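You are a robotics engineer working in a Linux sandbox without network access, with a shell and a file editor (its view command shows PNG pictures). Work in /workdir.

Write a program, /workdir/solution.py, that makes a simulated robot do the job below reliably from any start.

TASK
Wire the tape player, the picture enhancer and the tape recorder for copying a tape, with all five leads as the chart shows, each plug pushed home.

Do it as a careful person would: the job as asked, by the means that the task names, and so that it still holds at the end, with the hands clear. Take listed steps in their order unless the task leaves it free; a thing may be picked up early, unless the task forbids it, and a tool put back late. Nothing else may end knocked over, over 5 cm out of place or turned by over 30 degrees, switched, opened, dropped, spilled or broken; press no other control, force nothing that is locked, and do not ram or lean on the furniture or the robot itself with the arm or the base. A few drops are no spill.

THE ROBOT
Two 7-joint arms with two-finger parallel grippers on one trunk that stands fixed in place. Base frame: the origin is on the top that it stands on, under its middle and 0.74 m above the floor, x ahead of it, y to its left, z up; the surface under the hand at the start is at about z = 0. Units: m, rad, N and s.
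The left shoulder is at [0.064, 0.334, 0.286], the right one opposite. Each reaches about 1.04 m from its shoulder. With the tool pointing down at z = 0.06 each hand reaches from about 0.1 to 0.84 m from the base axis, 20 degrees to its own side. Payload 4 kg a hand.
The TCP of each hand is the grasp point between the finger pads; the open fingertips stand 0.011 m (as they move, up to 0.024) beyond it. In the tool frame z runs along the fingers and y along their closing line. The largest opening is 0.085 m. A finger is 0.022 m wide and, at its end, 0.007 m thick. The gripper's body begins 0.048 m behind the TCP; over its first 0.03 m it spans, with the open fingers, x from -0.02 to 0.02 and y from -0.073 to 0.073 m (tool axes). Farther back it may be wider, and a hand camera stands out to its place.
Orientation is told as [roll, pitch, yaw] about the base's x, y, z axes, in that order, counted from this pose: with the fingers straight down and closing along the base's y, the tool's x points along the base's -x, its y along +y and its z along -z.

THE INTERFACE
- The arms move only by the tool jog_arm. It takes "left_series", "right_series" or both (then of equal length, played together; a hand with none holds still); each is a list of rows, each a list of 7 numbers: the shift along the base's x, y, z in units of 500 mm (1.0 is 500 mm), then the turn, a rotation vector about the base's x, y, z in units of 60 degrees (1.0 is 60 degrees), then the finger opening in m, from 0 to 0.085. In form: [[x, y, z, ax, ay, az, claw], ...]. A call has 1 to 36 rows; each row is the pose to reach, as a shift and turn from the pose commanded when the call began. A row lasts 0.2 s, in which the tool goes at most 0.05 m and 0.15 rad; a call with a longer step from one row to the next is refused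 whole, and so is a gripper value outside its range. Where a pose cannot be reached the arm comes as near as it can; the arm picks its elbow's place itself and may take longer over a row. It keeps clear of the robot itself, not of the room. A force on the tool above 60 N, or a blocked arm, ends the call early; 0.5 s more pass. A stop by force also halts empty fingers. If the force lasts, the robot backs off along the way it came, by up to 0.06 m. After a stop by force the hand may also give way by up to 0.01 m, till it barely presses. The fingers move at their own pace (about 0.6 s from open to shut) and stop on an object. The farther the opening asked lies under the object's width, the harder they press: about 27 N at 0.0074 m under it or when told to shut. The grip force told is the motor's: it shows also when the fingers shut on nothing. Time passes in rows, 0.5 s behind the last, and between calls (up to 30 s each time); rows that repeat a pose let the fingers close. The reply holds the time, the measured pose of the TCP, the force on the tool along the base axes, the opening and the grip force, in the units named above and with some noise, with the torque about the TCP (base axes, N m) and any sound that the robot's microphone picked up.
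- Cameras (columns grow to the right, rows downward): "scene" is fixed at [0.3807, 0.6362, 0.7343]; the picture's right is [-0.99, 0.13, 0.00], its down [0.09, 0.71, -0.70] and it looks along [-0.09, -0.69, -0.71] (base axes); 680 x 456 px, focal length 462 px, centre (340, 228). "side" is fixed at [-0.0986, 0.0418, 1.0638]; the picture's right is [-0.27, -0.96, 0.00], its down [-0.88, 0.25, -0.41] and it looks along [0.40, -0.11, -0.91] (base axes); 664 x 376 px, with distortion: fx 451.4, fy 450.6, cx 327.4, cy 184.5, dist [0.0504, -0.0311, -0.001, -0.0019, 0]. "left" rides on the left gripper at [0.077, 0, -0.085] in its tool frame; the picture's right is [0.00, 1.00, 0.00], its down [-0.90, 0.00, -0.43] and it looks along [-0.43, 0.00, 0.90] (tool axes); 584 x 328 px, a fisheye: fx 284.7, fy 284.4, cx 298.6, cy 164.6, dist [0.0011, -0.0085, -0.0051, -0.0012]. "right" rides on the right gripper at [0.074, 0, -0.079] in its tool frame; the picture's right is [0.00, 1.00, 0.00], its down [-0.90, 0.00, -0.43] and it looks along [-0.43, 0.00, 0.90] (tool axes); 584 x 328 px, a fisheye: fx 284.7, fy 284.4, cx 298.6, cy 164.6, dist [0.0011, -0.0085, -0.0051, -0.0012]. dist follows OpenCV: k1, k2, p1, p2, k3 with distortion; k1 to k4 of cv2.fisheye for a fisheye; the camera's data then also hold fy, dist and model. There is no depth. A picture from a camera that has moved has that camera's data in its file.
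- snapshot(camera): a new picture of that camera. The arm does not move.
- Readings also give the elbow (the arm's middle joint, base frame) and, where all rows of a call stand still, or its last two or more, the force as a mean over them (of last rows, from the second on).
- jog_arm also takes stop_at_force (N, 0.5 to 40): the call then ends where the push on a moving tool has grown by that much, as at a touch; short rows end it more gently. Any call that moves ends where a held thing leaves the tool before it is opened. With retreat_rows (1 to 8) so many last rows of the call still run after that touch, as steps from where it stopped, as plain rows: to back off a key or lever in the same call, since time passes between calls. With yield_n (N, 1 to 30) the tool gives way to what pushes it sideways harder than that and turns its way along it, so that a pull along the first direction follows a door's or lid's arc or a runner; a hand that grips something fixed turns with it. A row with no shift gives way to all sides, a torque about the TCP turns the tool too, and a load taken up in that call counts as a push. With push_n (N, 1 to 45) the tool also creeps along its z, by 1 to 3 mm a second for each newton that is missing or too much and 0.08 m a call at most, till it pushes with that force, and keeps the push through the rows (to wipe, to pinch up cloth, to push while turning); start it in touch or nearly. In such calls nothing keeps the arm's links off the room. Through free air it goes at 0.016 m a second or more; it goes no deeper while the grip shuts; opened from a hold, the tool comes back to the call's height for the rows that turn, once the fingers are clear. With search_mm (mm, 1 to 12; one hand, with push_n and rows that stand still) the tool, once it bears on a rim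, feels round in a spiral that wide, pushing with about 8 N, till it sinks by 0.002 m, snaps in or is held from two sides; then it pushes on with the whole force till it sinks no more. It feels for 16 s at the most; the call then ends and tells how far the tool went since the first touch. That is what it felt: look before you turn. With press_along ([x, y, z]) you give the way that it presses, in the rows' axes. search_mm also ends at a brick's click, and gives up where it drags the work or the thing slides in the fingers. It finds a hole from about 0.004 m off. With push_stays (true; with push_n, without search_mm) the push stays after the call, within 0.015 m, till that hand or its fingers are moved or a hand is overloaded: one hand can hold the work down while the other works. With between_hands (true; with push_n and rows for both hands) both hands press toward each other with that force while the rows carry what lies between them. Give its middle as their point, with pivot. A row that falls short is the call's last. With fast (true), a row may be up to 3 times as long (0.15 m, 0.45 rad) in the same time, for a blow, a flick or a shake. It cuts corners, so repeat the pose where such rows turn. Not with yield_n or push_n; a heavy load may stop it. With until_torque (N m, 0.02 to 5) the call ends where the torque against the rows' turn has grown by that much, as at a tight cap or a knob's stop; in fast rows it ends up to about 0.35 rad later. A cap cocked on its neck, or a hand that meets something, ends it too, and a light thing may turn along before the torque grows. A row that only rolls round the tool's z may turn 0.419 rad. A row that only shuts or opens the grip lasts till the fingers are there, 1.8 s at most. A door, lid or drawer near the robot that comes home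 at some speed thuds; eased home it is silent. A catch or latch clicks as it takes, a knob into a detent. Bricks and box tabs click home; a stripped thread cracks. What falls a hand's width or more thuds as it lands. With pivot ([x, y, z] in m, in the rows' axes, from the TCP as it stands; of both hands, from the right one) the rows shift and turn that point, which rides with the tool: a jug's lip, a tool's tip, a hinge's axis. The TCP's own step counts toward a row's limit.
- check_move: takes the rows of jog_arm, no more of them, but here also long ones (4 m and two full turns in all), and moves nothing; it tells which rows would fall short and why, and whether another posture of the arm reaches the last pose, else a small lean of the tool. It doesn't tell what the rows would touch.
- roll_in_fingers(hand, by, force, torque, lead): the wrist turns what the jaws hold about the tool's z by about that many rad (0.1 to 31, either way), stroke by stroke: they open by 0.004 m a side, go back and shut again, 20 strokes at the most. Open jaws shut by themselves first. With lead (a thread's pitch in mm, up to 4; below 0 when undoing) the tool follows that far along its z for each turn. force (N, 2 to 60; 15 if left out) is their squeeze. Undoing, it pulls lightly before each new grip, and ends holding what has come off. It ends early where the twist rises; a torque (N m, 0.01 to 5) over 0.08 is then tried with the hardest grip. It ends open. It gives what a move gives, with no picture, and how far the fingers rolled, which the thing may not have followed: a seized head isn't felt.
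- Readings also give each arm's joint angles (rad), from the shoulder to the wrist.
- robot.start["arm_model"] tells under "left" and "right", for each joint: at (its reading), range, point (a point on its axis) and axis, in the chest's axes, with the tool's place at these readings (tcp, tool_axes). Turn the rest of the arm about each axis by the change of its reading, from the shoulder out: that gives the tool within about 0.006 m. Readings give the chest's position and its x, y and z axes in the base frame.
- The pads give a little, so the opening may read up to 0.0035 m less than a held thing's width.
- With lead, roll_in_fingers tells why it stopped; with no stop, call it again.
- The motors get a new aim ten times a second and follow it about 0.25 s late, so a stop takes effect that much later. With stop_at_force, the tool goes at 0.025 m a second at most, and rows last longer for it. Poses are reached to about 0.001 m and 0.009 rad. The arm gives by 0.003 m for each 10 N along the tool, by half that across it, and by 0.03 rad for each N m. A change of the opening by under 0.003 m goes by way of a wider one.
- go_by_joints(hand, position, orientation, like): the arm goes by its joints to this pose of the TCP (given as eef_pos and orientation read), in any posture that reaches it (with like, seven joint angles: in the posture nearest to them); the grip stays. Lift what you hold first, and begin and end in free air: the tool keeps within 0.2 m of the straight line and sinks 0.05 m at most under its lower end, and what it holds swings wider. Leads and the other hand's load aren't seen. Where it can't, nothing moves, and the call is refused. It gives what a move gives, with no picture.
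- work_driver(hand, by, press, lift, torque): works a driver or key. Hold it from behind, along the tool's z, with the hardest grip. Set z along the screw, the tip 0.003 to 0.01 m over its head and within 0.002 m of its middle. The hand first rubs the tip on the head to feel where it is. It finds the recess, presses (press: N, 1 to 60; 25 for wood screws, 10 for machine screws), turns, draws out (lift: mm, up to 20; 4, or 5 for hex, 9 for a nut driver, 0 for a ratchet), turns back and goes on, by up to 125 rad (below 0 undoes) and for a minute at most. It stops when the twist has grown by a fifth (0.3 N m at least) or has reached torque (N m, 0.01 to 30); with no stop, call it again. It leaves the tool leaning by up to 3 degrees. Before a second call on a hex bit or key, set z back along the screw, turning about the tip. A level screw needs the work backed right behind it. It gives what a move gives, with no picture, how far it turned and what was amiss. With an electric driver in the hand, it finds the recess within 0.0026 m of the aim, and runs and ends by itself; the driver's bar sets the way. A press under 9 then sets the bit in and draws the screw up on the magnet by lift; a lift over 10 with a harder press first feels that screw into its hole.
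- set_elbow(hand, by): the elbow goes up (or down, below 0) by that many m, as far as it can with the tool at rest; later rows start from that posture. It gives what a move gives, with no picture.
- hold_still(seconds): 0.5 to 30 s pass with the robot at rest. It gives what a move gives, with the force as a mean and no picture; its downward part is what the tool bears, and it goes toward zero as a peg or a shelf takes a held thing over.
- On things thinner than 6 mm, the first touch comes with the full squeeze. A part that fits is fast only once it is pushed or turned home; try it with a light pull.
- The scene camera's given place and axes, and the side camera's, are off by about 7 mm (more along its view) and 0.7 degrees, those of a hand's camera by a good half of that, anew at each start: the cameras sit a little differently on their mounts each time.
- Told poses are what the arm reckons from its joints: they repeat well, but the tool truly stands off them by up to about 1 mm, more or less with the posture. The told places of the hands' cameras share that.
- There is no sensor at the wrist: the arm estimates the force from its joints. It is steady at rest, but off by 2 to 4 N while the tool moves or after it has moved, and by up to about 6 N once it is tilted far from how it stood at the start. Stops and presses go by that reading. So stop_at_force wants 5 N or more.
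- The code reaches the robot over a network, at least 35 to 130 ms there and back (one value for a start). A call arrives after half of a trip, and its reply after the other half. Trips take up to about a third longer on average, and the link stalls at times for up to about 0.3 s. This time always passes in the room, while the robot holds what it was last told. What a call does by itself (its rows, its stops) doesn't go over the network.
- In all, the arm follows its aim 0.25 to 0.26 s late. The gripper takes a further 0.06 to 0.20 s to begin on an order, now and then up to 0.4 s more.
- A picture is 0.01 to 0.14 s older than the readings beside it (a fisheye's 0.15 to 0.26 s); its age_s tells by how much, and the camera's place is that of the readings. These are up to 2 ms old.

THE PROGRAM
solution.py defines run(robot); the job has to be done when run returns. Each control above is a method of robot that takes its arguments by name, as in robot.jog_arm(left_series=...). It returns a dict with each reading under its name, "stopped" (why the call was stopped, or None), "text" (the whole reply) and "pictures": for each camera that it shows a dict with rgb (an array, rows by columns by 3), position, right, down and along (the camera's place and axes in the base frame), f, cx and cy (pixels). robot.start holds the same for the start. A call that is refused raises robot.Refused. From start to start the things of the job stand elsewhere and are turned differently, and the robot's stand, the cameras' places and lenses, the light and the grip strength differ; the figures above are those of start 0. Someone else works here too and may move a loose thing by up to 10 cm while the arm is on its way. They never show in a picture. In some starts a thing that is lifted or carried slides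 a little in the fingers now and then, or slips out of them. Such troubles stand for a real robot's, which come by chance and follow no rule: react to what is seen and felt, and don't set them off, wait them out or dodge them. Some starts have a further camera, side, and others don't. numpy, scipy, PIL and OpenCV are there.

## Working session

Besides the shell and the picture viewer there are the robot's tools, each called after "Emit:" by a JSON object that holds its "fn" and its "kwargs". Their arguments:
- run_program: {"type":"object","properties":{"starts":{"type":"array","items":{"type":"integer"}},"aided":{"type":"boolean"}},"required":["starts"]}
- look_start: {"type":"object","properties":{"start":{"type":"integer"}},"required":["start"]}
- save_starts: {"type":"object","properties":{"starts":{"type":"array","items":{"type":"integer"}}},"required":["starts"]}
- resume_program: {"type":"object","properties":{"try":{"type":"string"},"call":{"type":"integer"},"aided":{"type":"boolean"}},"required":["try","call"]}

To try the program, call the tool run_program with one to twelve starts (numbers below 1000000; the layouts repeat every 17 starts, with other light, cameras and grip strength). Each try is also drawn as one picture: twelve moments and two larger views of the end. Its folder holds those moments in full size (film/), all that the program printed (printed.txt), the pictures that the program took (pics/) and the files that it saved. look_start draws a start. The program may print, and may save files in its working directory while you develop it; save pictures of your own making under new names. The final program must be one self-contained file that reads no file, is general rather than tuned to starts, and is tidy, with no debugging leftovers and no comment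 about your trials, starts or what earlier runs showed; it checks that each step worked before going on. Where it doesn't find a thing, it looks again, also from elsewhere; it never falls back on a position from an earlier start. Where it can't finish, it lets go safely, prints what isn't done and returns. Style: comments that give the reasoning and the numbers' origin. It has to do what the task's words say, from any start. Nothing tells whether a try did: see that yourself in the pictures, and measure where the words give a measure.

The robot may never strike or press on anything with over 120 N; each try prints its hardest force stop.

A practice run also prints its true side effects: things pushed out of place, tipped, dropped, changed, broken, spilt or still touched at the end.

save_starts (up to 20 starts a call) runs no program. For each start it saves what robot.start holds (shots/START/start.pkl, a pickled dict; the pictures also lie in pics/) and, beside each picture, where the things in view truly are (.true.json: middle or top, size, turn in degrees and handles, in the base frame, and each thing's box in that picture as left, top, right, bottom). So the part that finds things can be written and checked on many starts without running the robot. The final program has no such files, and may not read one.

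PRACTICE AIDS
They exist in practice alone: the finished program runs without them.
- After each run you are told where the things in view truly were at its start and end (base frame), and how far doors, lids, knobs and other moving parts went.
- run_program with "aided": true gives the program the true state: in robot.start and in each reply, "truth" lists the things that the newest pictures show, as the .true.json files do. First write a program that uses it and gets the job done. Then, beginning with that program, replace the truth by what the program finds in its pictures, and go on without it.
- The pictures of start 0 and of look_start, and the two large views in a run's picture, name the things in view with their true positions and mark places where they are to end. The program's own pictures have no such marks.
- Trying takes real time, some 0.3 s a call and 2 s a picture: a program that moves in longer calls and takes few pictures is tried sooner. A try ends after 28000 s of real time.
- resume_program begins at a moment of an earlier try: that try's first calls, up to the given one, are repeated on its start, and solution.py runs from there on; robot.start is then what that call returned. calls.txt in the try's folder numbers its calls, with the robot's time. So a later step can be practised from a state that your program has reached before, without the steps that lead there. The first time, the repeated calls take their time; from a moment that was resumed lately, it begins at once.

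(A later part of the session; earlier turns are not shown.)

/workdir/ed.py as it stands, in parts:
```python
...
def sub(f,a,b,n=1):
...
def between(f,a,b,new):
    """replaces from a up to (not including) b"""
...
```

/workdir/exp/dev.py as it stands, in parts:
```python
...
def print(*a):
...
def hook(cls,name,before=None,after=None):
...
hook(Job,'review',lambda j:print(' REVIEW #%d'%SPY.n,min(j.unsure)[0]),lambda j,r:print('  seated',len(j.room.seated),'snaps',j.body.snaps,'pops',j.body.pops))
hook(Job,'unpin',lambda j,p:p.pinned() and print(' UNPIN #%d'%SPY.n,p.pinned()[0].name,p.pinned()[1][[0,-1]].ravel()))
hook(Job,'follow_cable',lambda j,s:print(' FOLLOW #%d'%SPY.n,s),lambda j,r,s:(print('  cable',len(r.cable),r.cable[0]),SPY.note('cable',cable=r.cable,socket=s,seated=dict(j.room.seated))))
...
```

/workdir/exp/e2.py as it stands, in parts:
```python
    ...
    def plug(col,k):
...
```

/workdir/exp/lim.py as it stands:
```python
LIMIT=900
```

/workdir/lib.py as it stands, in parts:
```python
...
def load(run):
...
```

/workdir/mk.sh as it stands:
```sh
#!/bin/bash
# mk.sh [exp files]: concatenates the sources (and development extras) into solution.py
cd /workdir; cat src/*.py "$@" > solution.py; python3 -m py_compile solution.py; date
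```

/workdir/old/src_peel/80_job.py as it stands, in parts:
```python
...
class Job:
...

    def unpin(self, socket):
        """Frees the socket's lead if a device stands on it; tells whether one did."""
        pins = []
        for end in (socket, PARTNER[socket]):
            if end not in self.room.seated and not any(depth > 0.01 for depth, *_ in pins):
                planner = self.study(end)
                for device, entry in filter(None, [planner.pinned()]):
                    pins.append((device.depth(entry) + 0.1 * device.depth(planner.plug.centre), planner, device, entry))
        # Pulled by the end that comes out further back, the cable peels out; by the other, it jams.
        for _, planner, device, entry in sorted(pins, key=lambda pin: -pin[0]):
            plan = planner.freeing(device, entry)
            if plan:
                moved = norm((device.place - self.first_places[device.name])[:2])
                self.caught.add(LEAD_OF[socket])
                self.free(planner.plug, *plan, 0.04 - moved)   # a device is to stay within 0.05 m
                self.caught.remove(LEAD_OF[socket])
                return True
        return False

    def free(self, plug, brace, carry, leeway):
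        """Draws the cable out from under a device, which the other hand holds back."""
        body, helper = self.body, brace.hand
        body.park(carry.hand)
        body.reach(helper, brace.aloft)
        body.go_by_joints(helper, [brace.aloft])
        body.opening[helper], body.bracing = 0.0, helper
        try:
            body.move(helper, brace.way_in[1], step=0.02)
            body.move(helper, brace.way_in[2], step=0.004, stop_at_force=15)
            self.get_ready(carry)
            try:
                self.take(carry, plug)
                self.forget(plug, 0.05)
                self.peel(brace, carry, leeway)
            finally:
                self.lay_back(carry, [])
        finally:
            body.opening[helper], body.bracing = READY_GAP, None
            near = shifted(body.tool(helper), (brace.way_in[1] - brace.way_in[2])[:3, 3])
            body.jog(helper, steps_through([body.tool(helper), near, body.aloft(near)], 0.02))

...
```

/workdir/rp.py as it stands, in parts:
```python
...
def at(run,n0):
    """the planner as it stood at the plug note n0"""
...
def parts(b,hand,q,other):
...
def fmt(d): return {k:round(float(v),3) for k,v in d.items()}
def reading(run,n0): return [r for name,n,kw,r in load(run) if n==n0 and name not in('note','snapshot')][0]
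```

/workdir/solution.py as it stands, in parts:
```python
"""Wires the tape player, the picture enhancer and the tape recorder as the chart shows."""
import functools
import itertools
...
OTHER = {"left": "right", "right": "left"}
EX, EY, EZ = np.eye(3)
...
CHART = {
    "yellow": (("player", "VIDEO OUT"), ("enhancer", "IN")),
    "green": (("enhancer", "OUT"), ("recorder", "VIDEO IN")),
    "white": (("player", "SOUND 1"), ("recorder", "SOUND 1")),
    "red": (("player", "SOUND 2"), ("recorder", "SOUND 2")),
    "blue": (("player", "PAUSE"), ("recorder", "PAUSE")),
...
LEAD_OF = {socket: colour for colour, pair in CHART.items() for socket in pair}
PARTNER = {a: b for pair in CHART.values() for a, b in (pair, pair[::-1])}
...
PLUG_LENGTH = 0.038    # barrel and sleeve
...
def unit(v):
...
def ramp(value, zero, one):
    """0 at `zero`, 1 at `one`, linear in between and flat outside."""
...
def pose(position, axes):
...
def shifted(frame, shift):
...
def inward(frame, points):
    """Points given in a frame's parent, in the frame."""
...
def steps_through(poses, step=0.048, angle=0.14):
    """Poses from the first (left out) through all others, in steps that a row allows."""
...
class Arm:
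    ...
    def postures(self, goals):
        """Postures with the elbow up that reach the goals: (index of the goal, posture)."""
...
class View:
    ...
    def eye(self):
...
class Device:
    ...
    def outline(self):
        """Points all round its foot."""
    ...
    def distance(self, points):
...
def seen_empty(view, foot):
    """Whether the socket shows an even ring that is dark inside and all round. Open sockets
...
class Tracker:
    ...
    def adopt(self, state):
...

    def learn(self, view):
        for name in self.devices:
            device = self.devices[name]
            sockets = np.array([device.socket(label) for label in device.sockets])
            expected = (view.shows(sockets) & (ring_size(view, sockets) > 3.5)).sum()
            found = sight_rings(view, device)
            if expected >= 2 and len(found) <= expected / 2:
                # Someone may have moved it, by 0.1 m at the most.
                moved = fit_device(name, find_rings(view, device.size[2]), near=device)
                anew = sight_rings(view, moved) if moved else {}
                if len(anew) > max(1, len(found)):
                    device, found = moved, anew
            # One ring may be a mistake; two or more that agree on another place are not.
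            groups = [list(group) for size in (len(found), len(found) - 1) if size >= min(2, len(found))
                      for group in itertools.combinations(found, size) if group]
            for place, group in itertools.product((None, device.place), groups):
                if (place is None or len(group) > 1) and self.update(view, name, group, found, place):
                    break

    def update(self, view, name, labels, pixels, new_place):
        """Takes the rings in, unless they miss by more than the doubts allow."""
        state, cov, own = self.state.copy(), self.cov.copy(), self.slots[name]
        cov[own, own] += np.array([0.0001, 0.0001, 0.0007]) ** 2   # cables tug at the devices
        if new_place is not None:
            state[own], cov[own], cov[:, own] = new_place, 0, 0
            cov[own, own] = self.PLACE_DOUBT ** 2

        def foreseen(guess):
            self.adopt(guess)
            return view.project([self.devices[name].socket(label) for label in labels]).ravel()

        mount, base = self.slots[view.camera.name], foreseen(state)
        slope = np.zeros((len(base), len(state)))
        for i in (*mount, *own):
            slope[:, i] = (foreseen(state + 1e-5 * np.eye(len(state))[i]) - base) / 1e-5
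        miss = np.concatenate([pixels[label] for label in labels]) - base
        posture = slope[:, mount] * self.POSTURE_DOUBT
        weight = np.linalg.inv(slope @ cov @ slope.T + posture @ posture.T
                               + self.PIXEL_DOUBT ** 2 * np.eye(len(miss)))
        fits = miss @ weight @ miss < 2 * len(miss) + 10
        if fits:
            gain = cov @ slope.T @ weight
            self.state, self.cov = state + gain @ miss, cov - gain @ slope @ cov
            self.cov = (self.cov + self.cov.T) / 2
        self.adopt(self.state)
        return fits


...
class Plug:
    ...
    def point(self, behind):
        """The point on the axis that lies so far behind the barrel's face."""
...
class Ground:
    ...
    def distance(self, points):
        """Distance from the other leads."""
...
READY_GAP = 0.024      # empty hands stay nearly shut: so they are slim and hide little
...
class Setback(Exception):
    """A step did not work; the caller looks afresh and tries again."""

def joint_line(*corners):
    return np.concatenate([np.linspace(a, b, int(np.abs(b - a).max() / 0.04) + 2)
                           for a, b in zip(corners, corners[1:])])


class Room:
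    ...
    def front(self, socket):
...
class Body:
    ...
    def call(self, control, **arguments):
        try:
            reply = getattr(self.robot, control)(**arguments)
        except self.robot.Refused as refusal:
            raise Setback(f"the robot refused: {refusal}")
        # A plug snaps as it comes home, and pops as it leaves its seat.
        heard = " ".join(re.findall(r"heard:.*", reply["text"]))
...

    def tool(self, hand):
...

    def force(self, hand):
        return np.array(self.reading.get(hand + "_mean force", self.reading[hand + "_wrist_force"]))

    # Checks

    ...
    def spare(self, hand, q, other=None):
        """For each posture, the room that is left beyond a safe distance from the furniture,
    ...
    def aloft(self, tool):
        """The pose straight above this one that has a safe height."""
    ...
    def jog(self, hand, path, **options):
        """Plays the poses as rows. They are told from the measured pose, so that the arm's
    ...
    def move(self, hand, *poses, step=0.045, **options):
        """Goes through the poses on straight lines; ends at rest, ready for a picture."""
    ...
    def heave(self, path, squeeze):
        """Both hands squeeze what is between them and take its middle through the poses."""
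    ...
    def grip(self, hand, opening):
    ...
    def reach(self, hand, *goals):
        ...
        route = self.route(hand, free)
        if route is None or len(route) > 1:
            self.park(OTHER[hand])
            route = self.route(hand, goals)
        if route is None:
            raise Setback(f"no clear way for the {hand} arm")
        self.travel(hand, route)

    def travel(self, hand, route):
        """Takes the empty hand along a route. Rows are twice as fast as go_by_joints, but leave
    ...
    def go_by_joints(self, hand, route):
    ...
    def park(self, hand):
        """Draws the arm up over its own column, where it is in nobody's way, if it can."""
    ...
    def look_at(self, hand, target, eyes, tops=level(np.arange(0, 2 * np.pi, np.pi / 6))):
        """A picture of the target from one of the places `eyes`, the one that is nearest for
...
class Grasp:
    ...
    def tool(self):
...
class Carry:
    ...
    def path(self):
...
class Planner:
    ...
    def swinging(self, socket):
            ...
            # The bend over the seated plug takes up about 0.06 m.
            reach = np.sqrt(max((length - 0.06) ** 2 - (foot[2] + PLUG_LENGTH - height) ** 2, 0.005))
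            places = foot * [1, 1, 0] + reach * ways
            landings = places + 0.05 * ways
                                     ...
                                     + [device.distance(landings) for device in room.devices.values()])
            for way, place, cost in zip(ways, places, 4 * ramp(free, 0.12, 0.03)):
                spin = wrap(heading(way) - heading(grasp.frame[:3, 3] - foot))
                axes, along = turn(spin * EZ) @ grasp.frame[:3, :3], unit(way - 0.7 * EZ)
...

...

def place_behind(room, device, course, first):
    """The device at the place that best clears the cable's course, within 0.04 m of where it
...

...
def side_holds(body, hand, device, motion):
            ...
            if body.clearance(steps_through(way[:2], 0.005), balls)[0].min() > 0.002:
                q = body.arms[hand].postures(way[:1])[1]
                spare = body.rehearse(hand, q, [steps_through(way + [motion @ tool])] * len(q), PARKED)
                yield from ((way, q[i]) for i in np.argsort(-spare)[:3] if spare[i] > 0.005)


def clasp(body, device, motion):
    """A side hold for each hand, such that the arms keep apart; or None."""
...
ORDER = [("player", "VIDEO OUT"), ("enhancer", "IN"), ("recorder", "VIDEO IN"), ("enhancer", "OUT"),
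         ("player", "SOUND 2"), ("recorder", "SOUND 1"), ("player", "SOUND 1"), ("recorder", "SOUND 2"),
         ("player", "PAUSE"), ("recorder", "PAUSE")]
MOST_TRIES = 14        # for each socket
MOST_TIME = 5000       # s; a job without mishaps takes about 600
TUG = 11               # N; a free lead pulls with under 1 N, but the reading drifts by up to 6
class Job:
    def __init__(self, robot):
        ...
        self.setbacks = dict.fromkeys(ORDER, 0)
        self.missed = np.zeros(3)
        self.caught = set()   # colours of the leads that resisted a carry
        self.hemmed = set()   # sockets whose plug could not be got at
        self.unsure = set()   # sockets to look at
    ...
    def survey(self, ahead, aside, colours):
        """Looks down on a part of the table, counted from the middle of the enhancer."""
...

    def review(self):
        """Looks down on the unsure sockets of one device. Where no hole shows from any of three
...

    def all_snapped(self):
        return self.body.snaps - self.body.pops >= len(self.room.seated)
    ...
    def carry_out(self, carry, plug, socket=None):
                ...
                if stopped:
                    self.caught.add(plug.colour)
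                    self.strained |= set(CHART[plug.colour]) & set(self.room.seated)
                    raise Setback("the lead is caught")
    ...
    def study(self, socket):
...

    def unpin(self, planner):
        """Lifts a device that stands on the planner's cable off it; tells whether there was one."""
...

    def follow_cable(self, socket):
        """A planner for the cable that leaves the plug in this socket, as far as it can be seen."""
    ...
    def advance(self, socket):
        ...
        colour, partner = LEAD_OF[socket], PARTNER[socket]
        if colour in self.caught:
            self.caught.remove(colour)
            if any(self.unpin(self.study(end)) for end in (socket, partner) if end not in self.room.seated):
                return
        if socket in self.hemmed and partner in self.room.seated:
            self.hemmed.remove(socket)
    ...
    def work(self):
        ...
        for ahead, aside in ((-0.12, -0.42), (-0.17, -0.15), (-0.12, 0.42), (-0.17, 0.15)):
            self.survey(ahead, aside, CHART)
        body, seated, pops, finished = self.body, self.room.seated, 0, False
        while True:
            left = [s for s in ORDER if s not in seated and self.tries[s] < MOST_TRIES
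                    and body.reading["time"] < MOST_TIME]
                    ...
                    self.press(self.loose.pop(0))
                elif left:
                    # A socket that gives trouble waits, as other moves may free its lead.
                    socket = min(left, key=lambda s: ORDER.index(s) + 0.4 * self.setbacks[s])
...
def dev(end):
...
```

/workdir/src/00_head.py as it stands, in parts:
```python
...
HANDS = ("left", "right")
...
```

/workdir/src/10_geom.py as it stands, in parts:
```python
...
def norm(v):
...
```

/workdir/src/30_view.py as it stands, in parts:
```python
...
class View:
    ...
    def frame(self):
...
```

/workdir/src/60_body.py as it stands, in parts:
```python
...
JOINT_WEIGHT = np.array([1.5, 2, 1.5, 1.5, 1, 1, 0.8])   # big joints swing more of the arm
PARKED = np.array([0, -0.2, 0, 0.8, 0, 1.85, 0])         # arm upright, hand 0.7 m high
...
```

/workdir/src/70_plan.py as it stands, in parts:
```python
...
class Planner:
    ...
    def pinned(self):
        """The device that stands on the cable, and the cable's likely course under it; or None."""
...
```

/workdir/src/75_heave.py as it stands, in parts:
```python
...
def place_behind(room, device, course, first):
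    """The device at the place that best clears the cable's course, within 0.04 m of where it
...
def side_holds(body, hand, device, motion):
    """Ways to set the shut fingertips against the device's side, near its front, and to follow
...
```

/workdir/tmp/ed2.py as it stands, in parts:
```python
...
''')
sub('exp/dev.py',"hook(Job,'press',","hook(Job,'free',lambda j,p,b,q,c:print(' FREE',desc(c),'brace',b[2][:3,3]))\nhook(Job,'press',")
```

```bash
cd /workdir && cat > t9.py <<'E'
from rp import *
for a in sys.argv[1:]:
    run,n=a.split(':'); N=[m for name,m,kw,r in load(run) if name=='note' and kw=='plug' and m>int(n)][0]
    b,pl,s,V=at(run,N); pin=pl.pinned(); d=pin[0]; g=place_behind(b.room,d,pin[1],d.place); m=g.frame@np.linalg.inv(d.frame)
    print(a,d.place,g.place-d.place,'wall',b.room.wall)
    for h in HANDS:
        for way,q in itertools.islice(side_holds(b,h,d,m),12):
            w=way[2]; print(' ',h,w[:3,3].round(3),round(np.degrees(np.arccos(-w[2,2]))),w[2,0]>0,'z0 %.2f'%way[0][2,3],q.round(2),'eff %.1f'%norm(((q-PARKED)*JOINT_WEIGHT)[:6]),fmt(parts(b,h,q[None],PARKED)))
E
export OMP_NUM_THREADS=1 OPENBLAS_NUM_THREADS=1; ./mk.sh; python3 t9.py 18.17:5 18.30:5 | cut -c1-230
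```

```text
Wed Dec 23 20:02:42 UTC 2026
18.17:5 [ 0.4119 -0.3403  0.05  ] [0.016  0.     0.2793] wall -0.7127772156557368
  left [ 0.34  -0.203  0.068] 12 True z0 0.14 [ 0.96  0.72 -0.12  1.41 -0.02  0.83  0.49] eff 2.7 {'furn': 0.096, 'work': 0.075, 'other': 0.155, 'own': 0.312, 'slack': 0.204, 'head': 0.001}
  left [ 0.34  -0.203  0.068] 12 True z0 0.14 [ 1.13  0.71  0.17  1.42 -0.28  0.86  0.68] eff 2.9 {'furn': 0.096, 'work': 0.076, 'other': 0.155, 'own': 0.311, 'slack': 0.203, 'head': 0.001}
  left [ 0.34  -0.203  0.068] 12 True z0 0.14 [ 0.83  0.75 -0.37  1.4   0.21  0.85  0.31] eff 2.7 {'furn': 0.096, 'work': 0.075, 'other': 0.155, 'own': 0.313, 'slack': 0.206, 'head': 0.001}
  left [ 0.34  -0.203  0.068] 12 False z0 0.14 [ 1.29  0.73  0.46  1.43 -0.53  0.91 -2.29] eff 3.1 {'furn': 0.096, 'work': 0.074, 'other': 0.162, 'own': 0.311, 'slack': 0.133, 'head': 0.001}
  left [ 0.34  -0.203  0.068] 12 False z0 0.14 [ 1.35  0.75  0.57  1.43 -0.62  0.95 -2.22] eff 3.3 {'furn': 0.096, 'work': 0.074, 'other': 0.162, 'own': 0.31, 'slack': 0.146, 'head': 0.001}
  left [ 0.34  -0.203  0.068] 12 False z0 0.14 [ 1.38  0.77  0.62  1.43  2.48 -0.97  0.94] eff 4.9 {'furn': 0.096, 'work': 0.073, 'other': 0.162, 'own': 0.31, 'slack': 0.095, 'head': 0.001}
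  left [ 0.34  -0.2    0.074] 20 True z0 0.14 [ 0.86  0.66 -0.22  1.57 -0.06  0.62  0.56] eff 2.7 {'furn': 0.097, 'work': 0.077, 'other': 0.165, 'own': 0.281, 'slack': 0.173, 'head': 0.007}
  left [ 0.34  -0.2    0.074] 20 True z0 0.14 [ 0.83  0.66 -0.26  1.57 -0.01  0.62  0.51] eff 2.7 {'furn': 0.097, 'work': 0.077, 'other': 0.165, 'own': 0.281, 'slack': 0.173, 'head': 0.007}
  left [ 0.34  -0.2    0.074] 20 True z0 0.14 [ 1.13  0.64  0.23  1.58 -0.51  0.69  0.91] eff 3.0 {'furn': 0.097, 'work': 0.078, 'other': 0.165, 'own': 0.279, 'slack': 0.17, 'head': 0.007}
  left [ 0.34  -0.2    0.074] 20 False z0 0.14 [ 1.08  0.64  0.14  1.58 -0.43  0.67 -2.3 ] eff 2.9 {'furn': 0.097, 'work': 0.078, 'other': 0.166, 'own': 0.28, 'slack': 0.132, 'head': 0.007}
  left [ 0.34  -0.2    0.074] 20 False z0 0.14 [ 1.13  0.64  0.23  1.58 -0.51  0.69 -2.23] eff 3.0 {'furn': 0.097, 'work': 0.078, 'other': 0.166, 'own': 0.279, 'slack': 0.145, 'head': 0.007}
  left [ 0.34  -0.2    0.074] 20 False z0 0.14 [ 1.24  0.66  0.41  1.59 -0.67  0.74 -2.11] eff 3.1 {'furn': 0.097, 'work': 0.077, 'other': 0.166, 'own': 0.279, 'slack': 0.168, 'head': 0.007}
  right [ 0.354 -0.487  0.066] 20 True z0 0.16 [-0.02  0.61  1.05  1.94  2.44 -1.32 -0.12] eff 4.9 {'furn': 0.041, 'work': 0.078, 'other': 0.515, 'own': 0.146, 'slack': 0.098, 'head': 0.018}
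  right [ 0.354 -0.487  0.066] 20 True z0 0.16 [-0.82  0.44 -0.13  1.91 -0.23  1.04  2.46] eff 2.6 {'furn': 0.041, 'work': 0.083, 'other': 0.545, 'own': 0.169, 'slack': 0.098, 'head': 0.018}
  right [ 0.354 -0.487  0.066] 20 True z0 0.16 [-0.92  0.45 -0.26  1.91 -0.17  1.03  2.4 ] eff 2.7 {'furn': 0.041, 'work': 0.083, 'other': 0.547, 'own': 0.17, 'slack': 0.104, 'head': 0.018}
  right [ 0.354 -0.487  0.066] 20 False z0 0.16 [ 0.09  0.77  1.33  1.95 -0.82  1.49  0.05] eff 3.4 {'furn': 0.041, 'work': 0.073, 'other': 0.498, 'own': 0.172, 'slack': 0.091, 'head': 0.018}
  right [ 0.354 -0.487  0.066] 20 False z0 0.16 [ 0.04  0.68  1.18  1.94 -0.76  1.39 -0.04] eff 3.2 {'furn': 0.041, 'work': 0.076, 'other': 0.505, 'own': 0.179, 'slack': 0.097, 'head': 0.018}
  right [ 0.354 -0.487  0.066] 20 False z0 0.16 [ 0.02  0.66  1.14  1.94 -0.74  1.36 -0.07] eff 3.1 {'furn': 0.041, 'work': 0.077, 'other': 0.508, 'own': 0.181, 'slack': 0.097, 'head': 0.018}
  right [ 0.354 -0.484  0.068] 12 True z0 0.14 [-0.8   0.4  -0.21  2.01 -0.11  0.86  2.3 ] eff 2.7 {'furn': 0.085, 'work': 0.084, 'other': 0.542, 'own': 0.171, 'slack': 0.084, 'head': 0.001}
  right [ 0.354 -0.484  0.068] 12 True z0 0.14 [-0.72  0.4  -0.1   2.02 -0.16  0.87  2.36] eff 2.6 {'furn': 0.085, 'work': 0.084, 'other': 0.54, 'own': 0.17, 'slack': 0.083, 'head': 0.001}
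  right [ 0.354 -0.484  0.068] 12 True z0 0.14 [-1.11  0.48 -0.64  2.    0.13  0.86  2.04] eff 3.1 {'furn': 0.085, 'work': 0.083, 'other': 0.551, 'own': 0.174, 'slack': 0.086, 'head': 0.001}
  right [ 0.354 -0.484  0.068] 12 False z0 0.14 [-0.8   0.4  -0.21  2.01 -0.11  0.86 -0.84] eff 2.7 {'furn': 0.082, 'work': 0.084, 'other': 0.542, 'own': 0.18, 'slack': 0.083, 'head': 0.001}
  right [ 0.354 -0.484  0.068] 12 False z0 0.14 [-0.72  0.4  -0.1   2.02 -0.16  0.87 -0.78] eff 2.6 {'furn': 0.082, 'work': 0.084, 'other': 0.54, 'own': 0.179, 'slack': 0.083, 'head': 0.001}
  right [ 0.354 -0.484  0.068] 12 False z0 0.14 [-0.46  0.39  0.24  2.03 -0.31  0.9  -0.62] eff 2.5 {'furn': 0.082, 'work': 0.084, 'other': 0.535, 'own': 0.178, 'slack': 0.081, 'head': 0.001}
18.30:5 [ 0.5035 -0.2557  0.0053] [0.     0.     0.1745] wall -0.6201933265627617
  left [ 0.438 -0.113  0.066] 20 True z0 0.16 [ 0.76  0.62  0.07  1.56 -0.44  0.77  1.14] eff 2.6 {'furn': 0.101, 'work': 0.078, 'other': 0.292, 'own': 0.283, 'slack': 0.174, 'head': 0.018}
  left [ 0.438 -0.113  0.066] 20 True z0 0.16 [ 0.86  0.63  0.22  1.56  2.59 -0.81 -1.91] eff 4.4 {'furn': 0.101, 'work': 0.078, 'other': 0.292, 'own': 0.283, 'slack': 0.074, 'head': 0.018}
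  left [ 0.438 -0.113  0.066] 20 True z0 0.16 [ 0.64  0.63 -0.13  1.55 -0.27  0.74  1.01] eff 2.5 {'furn': 0.101, 'work': 0.078, 'other': 0.292, 'own': 0.284, 'slack': 0.175, 'head': 0.018}
  left [ 0.438 -0.113  0.066] 20 False z0 0.16 [ 0.76  0.62  0.07  1.56 -0.44  0.77 -2.  ] eff 2.6 {'furn': 0.101, 'work': 0.078, 'other': 0.292, 'own': 0.283, 'slack': 0.174, 'head': 0.018}
  left [ 0.438 -0.113  0.066] 20 False z0 0.16 [ 0.86  0.63  0.22  1.56  2.59 -0.81  1.23] eff 4.4 {'furn': 0.101, 'work': 0.078, 'other': 0.292, 'own': 0.283, 'slack': 0.074, 'head': 0.018}
  left [ 0.438 -0.113  0.066] 20 False z0 0.16 [ 0.64  0.63 -0.13  1.55 -0.27  0.74 -2.13] eff 2.5 {'furn': 0.101, 'work': 0.078, 'other': 0.292, 'own': 0.284, 'slack': 0.164, 'head': 0.018}
  left [ 0.438 -0.11   0.062] 30 True z0 0.15 [ 0.8   0.61  0.25  1.72 -0.92  0.73  1.63] eff 2.9 {'furn': 0.101, 'work': 0.079, 'other': 0.301, 'own': 0.251, 'slack': 0.143, 'head': 0.016}
  left [ 0.438 -0.11   0.062] 30 True z0 0.15 [ 0.66  0.6   0.04  1.71 -0.77  0.65  1.51] eff 2.7 {'furn': 0.101, 'work': 0.079, 'other': 0.301, 'own': 0.251, 'slack': 0.144, 'head': 0.016}
  left [ 0.438 -0.11   0.062] 30 True z0 0.15 [ 0.64  0.6   0.01  1.71  2.4  -0.64 -1.65] eff 4.2 {'furn': 0.101, 'work': 0.079, 'other': 0.301, 'own': 0.251, 'slack': 0.112, 'head': 0.016}
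  left [ 0.438 -0.11   0.062] 30 False z0 0.15 [ 0.8   0.61  0.25  1.72 -0.92  0.73 -1.52] eff 2.9 {'furn': 0.101, 'work': 0.079, 'other': 0.301, 'own': 0.251, 'slack': 0.143, 'head': 0.016}
  left [ 0.438 -0.11   0.062] 30 False z0 0.15 [ 0.66  0.6   0.04  1.71 -0.77  0.65 -1.63] eff 2.7 {'furn': 0.101, 'work': 0.079, 'other': 0.301, 'own': 0.251, 'slack': 0.144, 'head': 0.016}
  left [ 0.438 -0.11   0.062] 30 False z0 0.15 [ 0.64  0.6   0.01  1.71  2.4  -0.64  1.49] eff 4.2 {'furn': 0.101, 'work': 0.079, 'other': 0.301, 'own': 0.251, 'slack': 0.112, 'head': 0.016}
  right [ 0.439 -0.4    0.066] 20 True z0 0.16 [-0.36  0.47  0.11  1.86  2.72 -1.03 -0.84] eff 4.5 {'furn': 0.036, 'work': 0.082, 'other': 0.534, 'own': 0.208, 'slack': 0.047, 'head': 0.018}
  right [ 0.439 -0.4    0.066] 20 True z0 0.16 [ 0.03  0.53  0.67  1.87  2.48 -1.17 -0.59] eff 4.6 {'furn': 0.036, 'work': 0.081, 'other': 0.5, 'own': 0.196, 'slack': 0.095, 'head': 0.018}
  right [ 0.439 -0.4    0.066] 20 True z0 0.16 [ 0.03  0.53  0.68  1.87 -0.67  1.17  2.56] eff 2.6 {'furn': 0.036, 'work': 0.081, 'other': 0.499, 'own': 0.196, 'slack': 0.079, 'head': 0.018}
  right [ 0.439 -0.4    0.066] 20 False z0 0.16 [-0.36  0.47  0.11  1.86  2.72 -1.03  2.3 ] eff 4.5 {'furn': 0.036, 'work': 0.082, 'other': 0.534, 'own': 0.218, 'slack': 0.047, 'head': 0.018}
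  right [ 0.439 -0.4    0.066] 20 False z0 0.16 [ 0.03  0.53  0.67  1.87  2.48 -1.17  2.55] eff 4.6 {'furn': 0.036, 'work': 0.081, 'other': 0.5, 'own': 0.217, 'slack': 0.08, 'head': 0.018}
  right [ 0.439 -0.4    0.066] 20 False z0 0.16 [ 0.34  0.79  1.29  1.88 -0.95  1.49 -0.28] eff 3.4 {'furn': 0.036, 'work': 0.072, 'other': 0.428, 'own': 0.204, 'slack': 0.09, 'head': 0.018}
  right [ 0.439 -0.397  0.068] 12 True z0 0.14 [-0.16  0.45  0.25  1.92 -0.39  0.9   2.23] eff 2.4 {'furn': 0.08, 'work': 0.083, 'other': 0.527, 'own': 0.203, 'slack': 0.101, 'head': 0.001}
  right [ 0.439 -0.397  0.068] 12 True z0 0.14 [-0.35  0.45 -0.    1.92 -0.26  0.87  2.09] eff 2.4 {'furn': 0.08, 'work': 0.083, 'other': 0.533, 'own': 0.204, 'slack': 0.103, 'head': 0.001}
  right [ 0.439 -0.397  0.068] 12 True z0 0.14 [-0.45  0.46 -0.15  1.91 -0.18  0.85  2.01] eff 2.5 {'furn': 0.08, 'work': 0.083, 'other': 0.536, 'own': 0.204, 'slack': 0.104, 'head': 0.001}
  right [ 0.439 -0.397  0.068] 12 False z0 0.14 [-0.35  0.45 -0.    1.92 -0.26  0.87 -1.05] eff 2.4 {'furn': 0.077, 'work': 0.083, 'other': 0.533, 'own': 0.204, 'slack': 0.103, 'head': 0.001}
  right [ 0.439 -0.397  0.068] 12 False z0 0.14 [-0.45  0.46 -0.15  1.91 -0.18  0.85 -1.13] eff 2.5 {'furn': 0.077, 'work': 0.083, 'other': 0.536, 'own': 0.204, 'slack': 0.104, 'head': 0.001}
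  right [ 0.439 -0.397  0.068] 12 False z0 0.14 [-0.16  0.45  0.25  1.92 -0.39  0.9  -0.91] eff 2.4 {'furn': 0.077, 'work': 0.083, 'other': 0.527, 'own': 0.203, 'slack': 0.101, 'head': 0.001}
```

```bash
cd /workdir && cat ed.py && cp -r src old/src_018 && cat > /tmp/e.py <<'E'
from ed import *
# tracker
sub('40','''    def learn(self, view):
''','''    def reset(self, device):
        """The device may have moved, and is thought to be at this place."""
        self.state, self.cov = self.afresh(device.name, device.place)
        self.adopt(self.state)

    def afresh(self, name, place):
        state, cov, own = self.state.copy(), self.cov.copy(), self.slots[name]
        state[own], cov[own], cov[:, own] = place, 0, 0
        cov[own, own] = self.PLACE_DOUBT ** 2
        return state, cov

    def sure_of(self, name):
        return (np.sqrt(np.diag(self.cov))[self.slots[name]] < self.PLACE_DOUBT / 4).all()

    def learn(self, view):
''')
sub('40','''        state, cov, own = self.state.copy(), self.cov.copy(), self.slots[name]
        cov[own, own] += np.array([0.0001, 0.0001, 0.0007]) ** 2   # cables tug at the devices
        if new_place is not None:
            state[own], cov[own], cov[:, own] = new_place, 0, 0
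            cov[own, own] = self.PLACE_DOUBT ** 2
''','''        own = self.slots[name]
        state, cov = (self.state, self.cov.copy()) if new_place is None else self.afresh(name, new_place)
        cov[own, own] += np.array([0.0001, 0.0001, 0.0007]) ** 2   # cables tug at the devices
''')
# refusals
sub('60','''def joint_line(''','''class Refusal(Setback):
    """The robot refused a call, and nothing moved."""


def joint_line(''')
sub('60','raise Setback(f"the robot refused: {refusal}")','raise Refusal(f"the robot refused: {refusal}")')
sub('60','''        if route is None or len(route) > 1:
            self.park(OTHER[hand])
            route = self.route(hand, goals)
        if route is None:
''','''        if route and len(route) == 1:
            # The robot's own planner keeps wider of the other arm, and may refuse.
            with contextlib.suppress(Refusal):
                return self.travel(hand, route)
        self.park(OTHER[hand])
        route = self.route(hand, goals)
        if route is None:
''')
sub('00','import functools','import contextlib\nimport functools')
sub('60','''    def force(self, hand):
        return np.array(self.reading.get(hand + "_mean force", self.reading[hand + "_wrist_force"]))

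''','')
# holds
sub('75','''                q = body.arms[hand].postures(way[:1])[1]
''','''                q = body.arms[hand].postures(way[:1])[1]
                q = q[np.argsort(norm((q - PARKED) * JOINT_WEIGHT))]
                q = q[q[:, 5] > 0]   # with the wrist bent as in parking, the way there is short
''')
sub('75','yield from ((way, q[i]) for i in np.argsort(-spare)[:3] if spare[i] > 0.005)','yield from ((way, posture) for posture in q[spare > 0.005][:2])')
# swinging
sub('70','''            reach = np.sqrt(max((length - 0.06) ** 2 - (foot[2] + PLUG_LENGTH - height) ** 2, 0.005))
''','''            reach = np.sqrt(np.clip((length - 0.06) ** 2 - (foot[2] + PLUG_LENGTH - height) ** 2, 0.07 ** 2, 0.22 ** 2))
''')
sub('70','''            for way, place, cost in zip(ways, places, 4 * ramp(free, 0.12, 0.03)):
''','''            aside = np.abs(landings[:, 1] - room.chart[1])
            for way, place, cost in zip(ways, places, 4 * ramp(free, 0.12, 0.03) + 4 * ramp(aside, 0.25, 0.55)):
''')
# job
sub('80','''        self.caught = set()   # colours of the leads that resisted a carry
''','''        self.caught = []      # sockets whose plug's cable may lie under a device
''')
between('80','    def review(self):','    def all_snapped','''    def look_down(self, sockets):
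        """Pictures of the sockets from up to three sides, one at a time."""
        for slant in ((-0.3, 0), (-0.1, 0.35), (-0.6, -0.3)):
            target = np.mean([self.room.socket(socket) for socket in sockets], 0)
            near, far = HANDS if target[1] > 0 else HANDS[::-1]
            eyes = [target + distance * unit([*slant, 1]) for distance in (0.26, 0.3, 0.34)]
            view = self.body.look_at(near, target, eyes, (EX, -EX)) or self.body.look_at(far, target, eyes)
            if view:
                yield view

    def measure(self, guess):
        """Finds a device anew that may have moved."""
        self.body.tracker.reset(guess)
        for _ in self.look_down([(guess.name, label) for label in guess.sockets]):
            if self.body.tracker.sure_of(guess.name):
                return self.room.devices[guess.name]
        raise Setback(f"the {guess.name} is not where it was thought to be")

    def review(self):
        """Looks at the unsure sockets of one device. Where no hole shows, a plug stands."""
        room, name = self.room, min(self.unsure)[0]
        covered = [socket for socket in self.unsure if socket[0] == name]
        self.unsure -= set(covered)
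        for view in self.look_down(covered):
            for socket in [s for s in covered if seen_empty(view, room.socket(s))]:
                covered.remove(socket)
                if socket in room.seated:
                    del room.seated[socket]
                    self.strained |= {PARTNER[socket]} & set(room.seated)
            if not covered or (self.all_snapped() and set(covered) <= set(room.seated)):
                return
        for socket in set(covered) - set(room.seated):
            room.seated[socket] = room.front(socket)
            self.loose.insert(0, socket)

''')
sub('80','''                    self.caught.add(plug.colour)
''','''                    self.caught += [end for end in CHART[plug.colour] if end not in self.room.seated]
''')
between('80','    def unpin(self, planner):','    def follow_cable','''    def unpin(self, socket):
        """Lifts a device off the cable of this socket's plug, if one stands on it."""
        planner = self.study(socket)
        if planner.pinned():
            self.measure(planner.pinned()[0])
        if not planner.pinned():
            return
        device, course = planner.pinned()
        goal = place_behind(self.room, device, course, self.first_places[device.name])
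        if norm(goal.outline() - device.outline()).max() > 0.01:
            self.move_device(device, goal)
            self.caught = [socket] + [s for s in self.caught if s != PARTNER[socket]]

    def move_device(self, device, goal):
        body, motion = self.body, goal.frame @ np.linalg.inv(device.frame)
        self.heaves += 1
        holds = clasp(body, device, motion)
        if holds is None:
            raise Setback(f"no way to lift the {device.name}")
        far, near = HANDS if device.place[1] < 0 else HANDS[::-1]
        body.park(near)
        for hand in (far, near):
            route = body.route(hand, [holds[hand][1]])
            if route is None:
                raise Setback(f"no clear way for the {hand} arm")
            body.go_by_joints(hand, route)
        try:
            for hand, (way, _) in holds.items():
                body.grip(hand, 0.0)
                body.move(hand, way[0])
                if body.move(hand, *way[1:], step=0.01, stop_at_force=10):
                    raise Setback("the fingers came down on something")
            middle = pose((body.tool("left") + body.tool("right"))[:3, 3] / 2, np.eye(3))
            corners = [middle, shifted(middle, 0.022 * EZ), shifted(motion @ middle, 0.022 * EZ), motion @ middle]
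            # The front weighs about 18 N, and the pads hold with 0.8 of the squeeze on each side.
            body.heave([middle] * 6 + steps_through(corners, 0.003, 0.025), 25)
        finally:
            for hand, (way, _) in holds.items():
                out = unit((way[1] - way[2])[:3, 3])
                beside = shifted(body.tool(hand), 0.003 * out)
                body.jog(hand, [beside] * 2 + steps_through([beside, body.aloft(beside)], 0.015))
                body.grip(hand, READY_GAP)
        self.measure(goal)

''')
sub('80','''        if colour in self.caught:
            self.caught.remove(colour)
            if any(self.unpin(self.study(end)) for end in (socket, partner) if end not in self.room.seated):
                return
''','')
sub('80','''            self.survey(ahead, aside, CHART)
        body,''','''            self.survey(ahead, aside, CHART)
        self.caught = [socket for socket in ORDER if any(
            runs_into(plug, self.room.devices[socket[0]]) for plug in self.sighted[LEAD_OF[socket]])]
        body,''')
sub('80','''                elif left:
''','''                elif self.caught and self.heaves < MOST_HEAVES:
                    self.unpin(self.caught.pop(0))
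                elif left:
''')
sub('80','''        self.missed = np.zeros(3)
''','''        self.heaves, self.missed = 0, np.zeros(3)
''')
sub('80','''MOST_TIME =''','''MOST_HEAVES = 5
MOST_TIME =''')
sub('75','''def place_behind(''','''def runs_into(plug, device):
    """Whether the plug lies on the table beside the device, with its cable heading for it."""
    beside = inward(device.frame, plug.centre)[0] > -device.size[0] / 2 - 0.01
    return (plug.match > 0.3 and plug.centre[2] < 0.02 and beside
            and device.distance(plug.point(np.arange(0.03, 0.2, 0.01))).min() < 0.01)


def place_behind(''')
sub('exp/dev.py',"hook(Job,'unpin',lambda j,p:p.pinned() and print(' UNPIN #%d'%SPY.n,p.pinned()[0].name,p.pinned()[1][[0,-1]].ravel()))","hook(Job,'unpin',lambda j,s:print(' UNPIN #%d'%SPY.n,s))\nhook(Job,'move_device',lambda j,d,g:print(' HEAVE #%d'%SPY.n,d.name,d.place,g.place),lambda j,r,d,g:print('  now',j.room.devices[d.name].place))")
E
python3 -c "
import sys; sys.path.insert(0,'/workdir'); exec(open('/tmp/e.py').read())" && echo "LIMIT=3600" > exp/lim.py; ./mk.sh exp/dev.py exp/lim.py; python3 -m py_compile solution.py; cat sm.py tl.sh
```

```text
import re
def sub(f,a,b,n=1):
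    f=f if '/' in f else __import__('glob').glob('/workdir/src/'+f+'*')[0]
    s=open(f).read(); assert s.count(a)>=1,('missing',a[:70]); assert n!=1 or s.count(a)==1,('many',a[:70]); open(f,'w').write(s.replace(a,b))
def between(f,a,b,new):
    """replaces from a up to (not including) b"""
    f=f if '/' in f else __import__('glob').glob('/workdir/src/'+f+'*')[0]
    s=open(f).read(); i=s.index(a); j=len(s) if b is None else s.index(b,i+1); open(f,'w').write(s[:i]+new+s[j:])
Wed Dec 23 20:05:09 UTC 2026
import sys,re,glob
# sm.py run start[:upto] ...: one line for each try that wasn't a plain first-go seating
for a in sys.argv[2:] or sorted((d.split('start')[1] for d in glob.glob('runs/%03d_*'%int(sys.argv[1]))),key=int):
    s,_,up=a.partition(':'); T=open('runs/%03d_start%s/log.txt'%(int(sys.argv[1]),s)).read(); print('START',s)
    for blk in T.split('\n== ')[1:]:
        h=blk.split('\n')[0]; n=int(h.split()[0][1:])
        if up and n>int(up): break
        o=['#%d'%n,h.split()[2],re.search(r"\('(\w)",h)[1]+h.split()[-1]]
        m=re.search(r'PLUG #\d+ \[(.*?)\] head (\S+) tilt (\S+) match (\S+)',blk)
        if m: o.append('(%s) h%s t%s'%(' '.join('%.0f'%(float(x)*1000) for x in m[1].split()),m[2],m[3]))
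        g=blk.count('  guess')
        if g>2: o.append('g%d'%g)
        for m in re.finditer(r'(SEAT|SHIFT|FREE) (\w)\w* roll (\S+) lean (\S+) skew (\S+) rev (\S+) st 0.(\S+) side (\S+) to \[(.*?)\] cost (\S+)',blk):
            o.append('%s %s r%s l%s k%s'%m.groups()[:5]+(' st%d>(%s)'%(int(m[7]),' '.join('%.0f'%(float(x)*1000) for x in m[9].split())) if m[1]!='SEAT' else '')+' s%s c%.1f'%(m[8],float(m[10])))
        sb=re.findall(r'^Setback: (.*)',blk,re.M); o+=['!'+re.sub(r'the |, do not.*','',x)[:28] for x in sb]
        if re.search('heard:.*pop',blk): o.append('POP')
        if ' PRESS' in blk: o.append('PRESS%d'%blk.count(' PRESS'))
        if ' FOLLOW' in blk: o.append('FOLLOW')
        if sb or 'SHIFT' in blk or 'FREE' in blk or 'POP' in o or 'FOLLOW' in o or g>2: print(' ',*o)
#!/bin/bash
R=$(printf %03d $1)
cat runs/${R}_*/log.txt | grep '^Setback' | sed 's/[0-9]\+\.[0-9] mm/N mm/; s/left\|right/H/g; s/yellow\|green\|white\|red\|blue/C/; s/row [0-9]*/row/' | cut -c1-150 | sort | uniq -c | sort -rn
echo pops:; cat runs/${R}_*/log.txt | grep 'heard:.*pop' | awk '{print $3}' | sort | uniq -c | tr '\n' ' '
```

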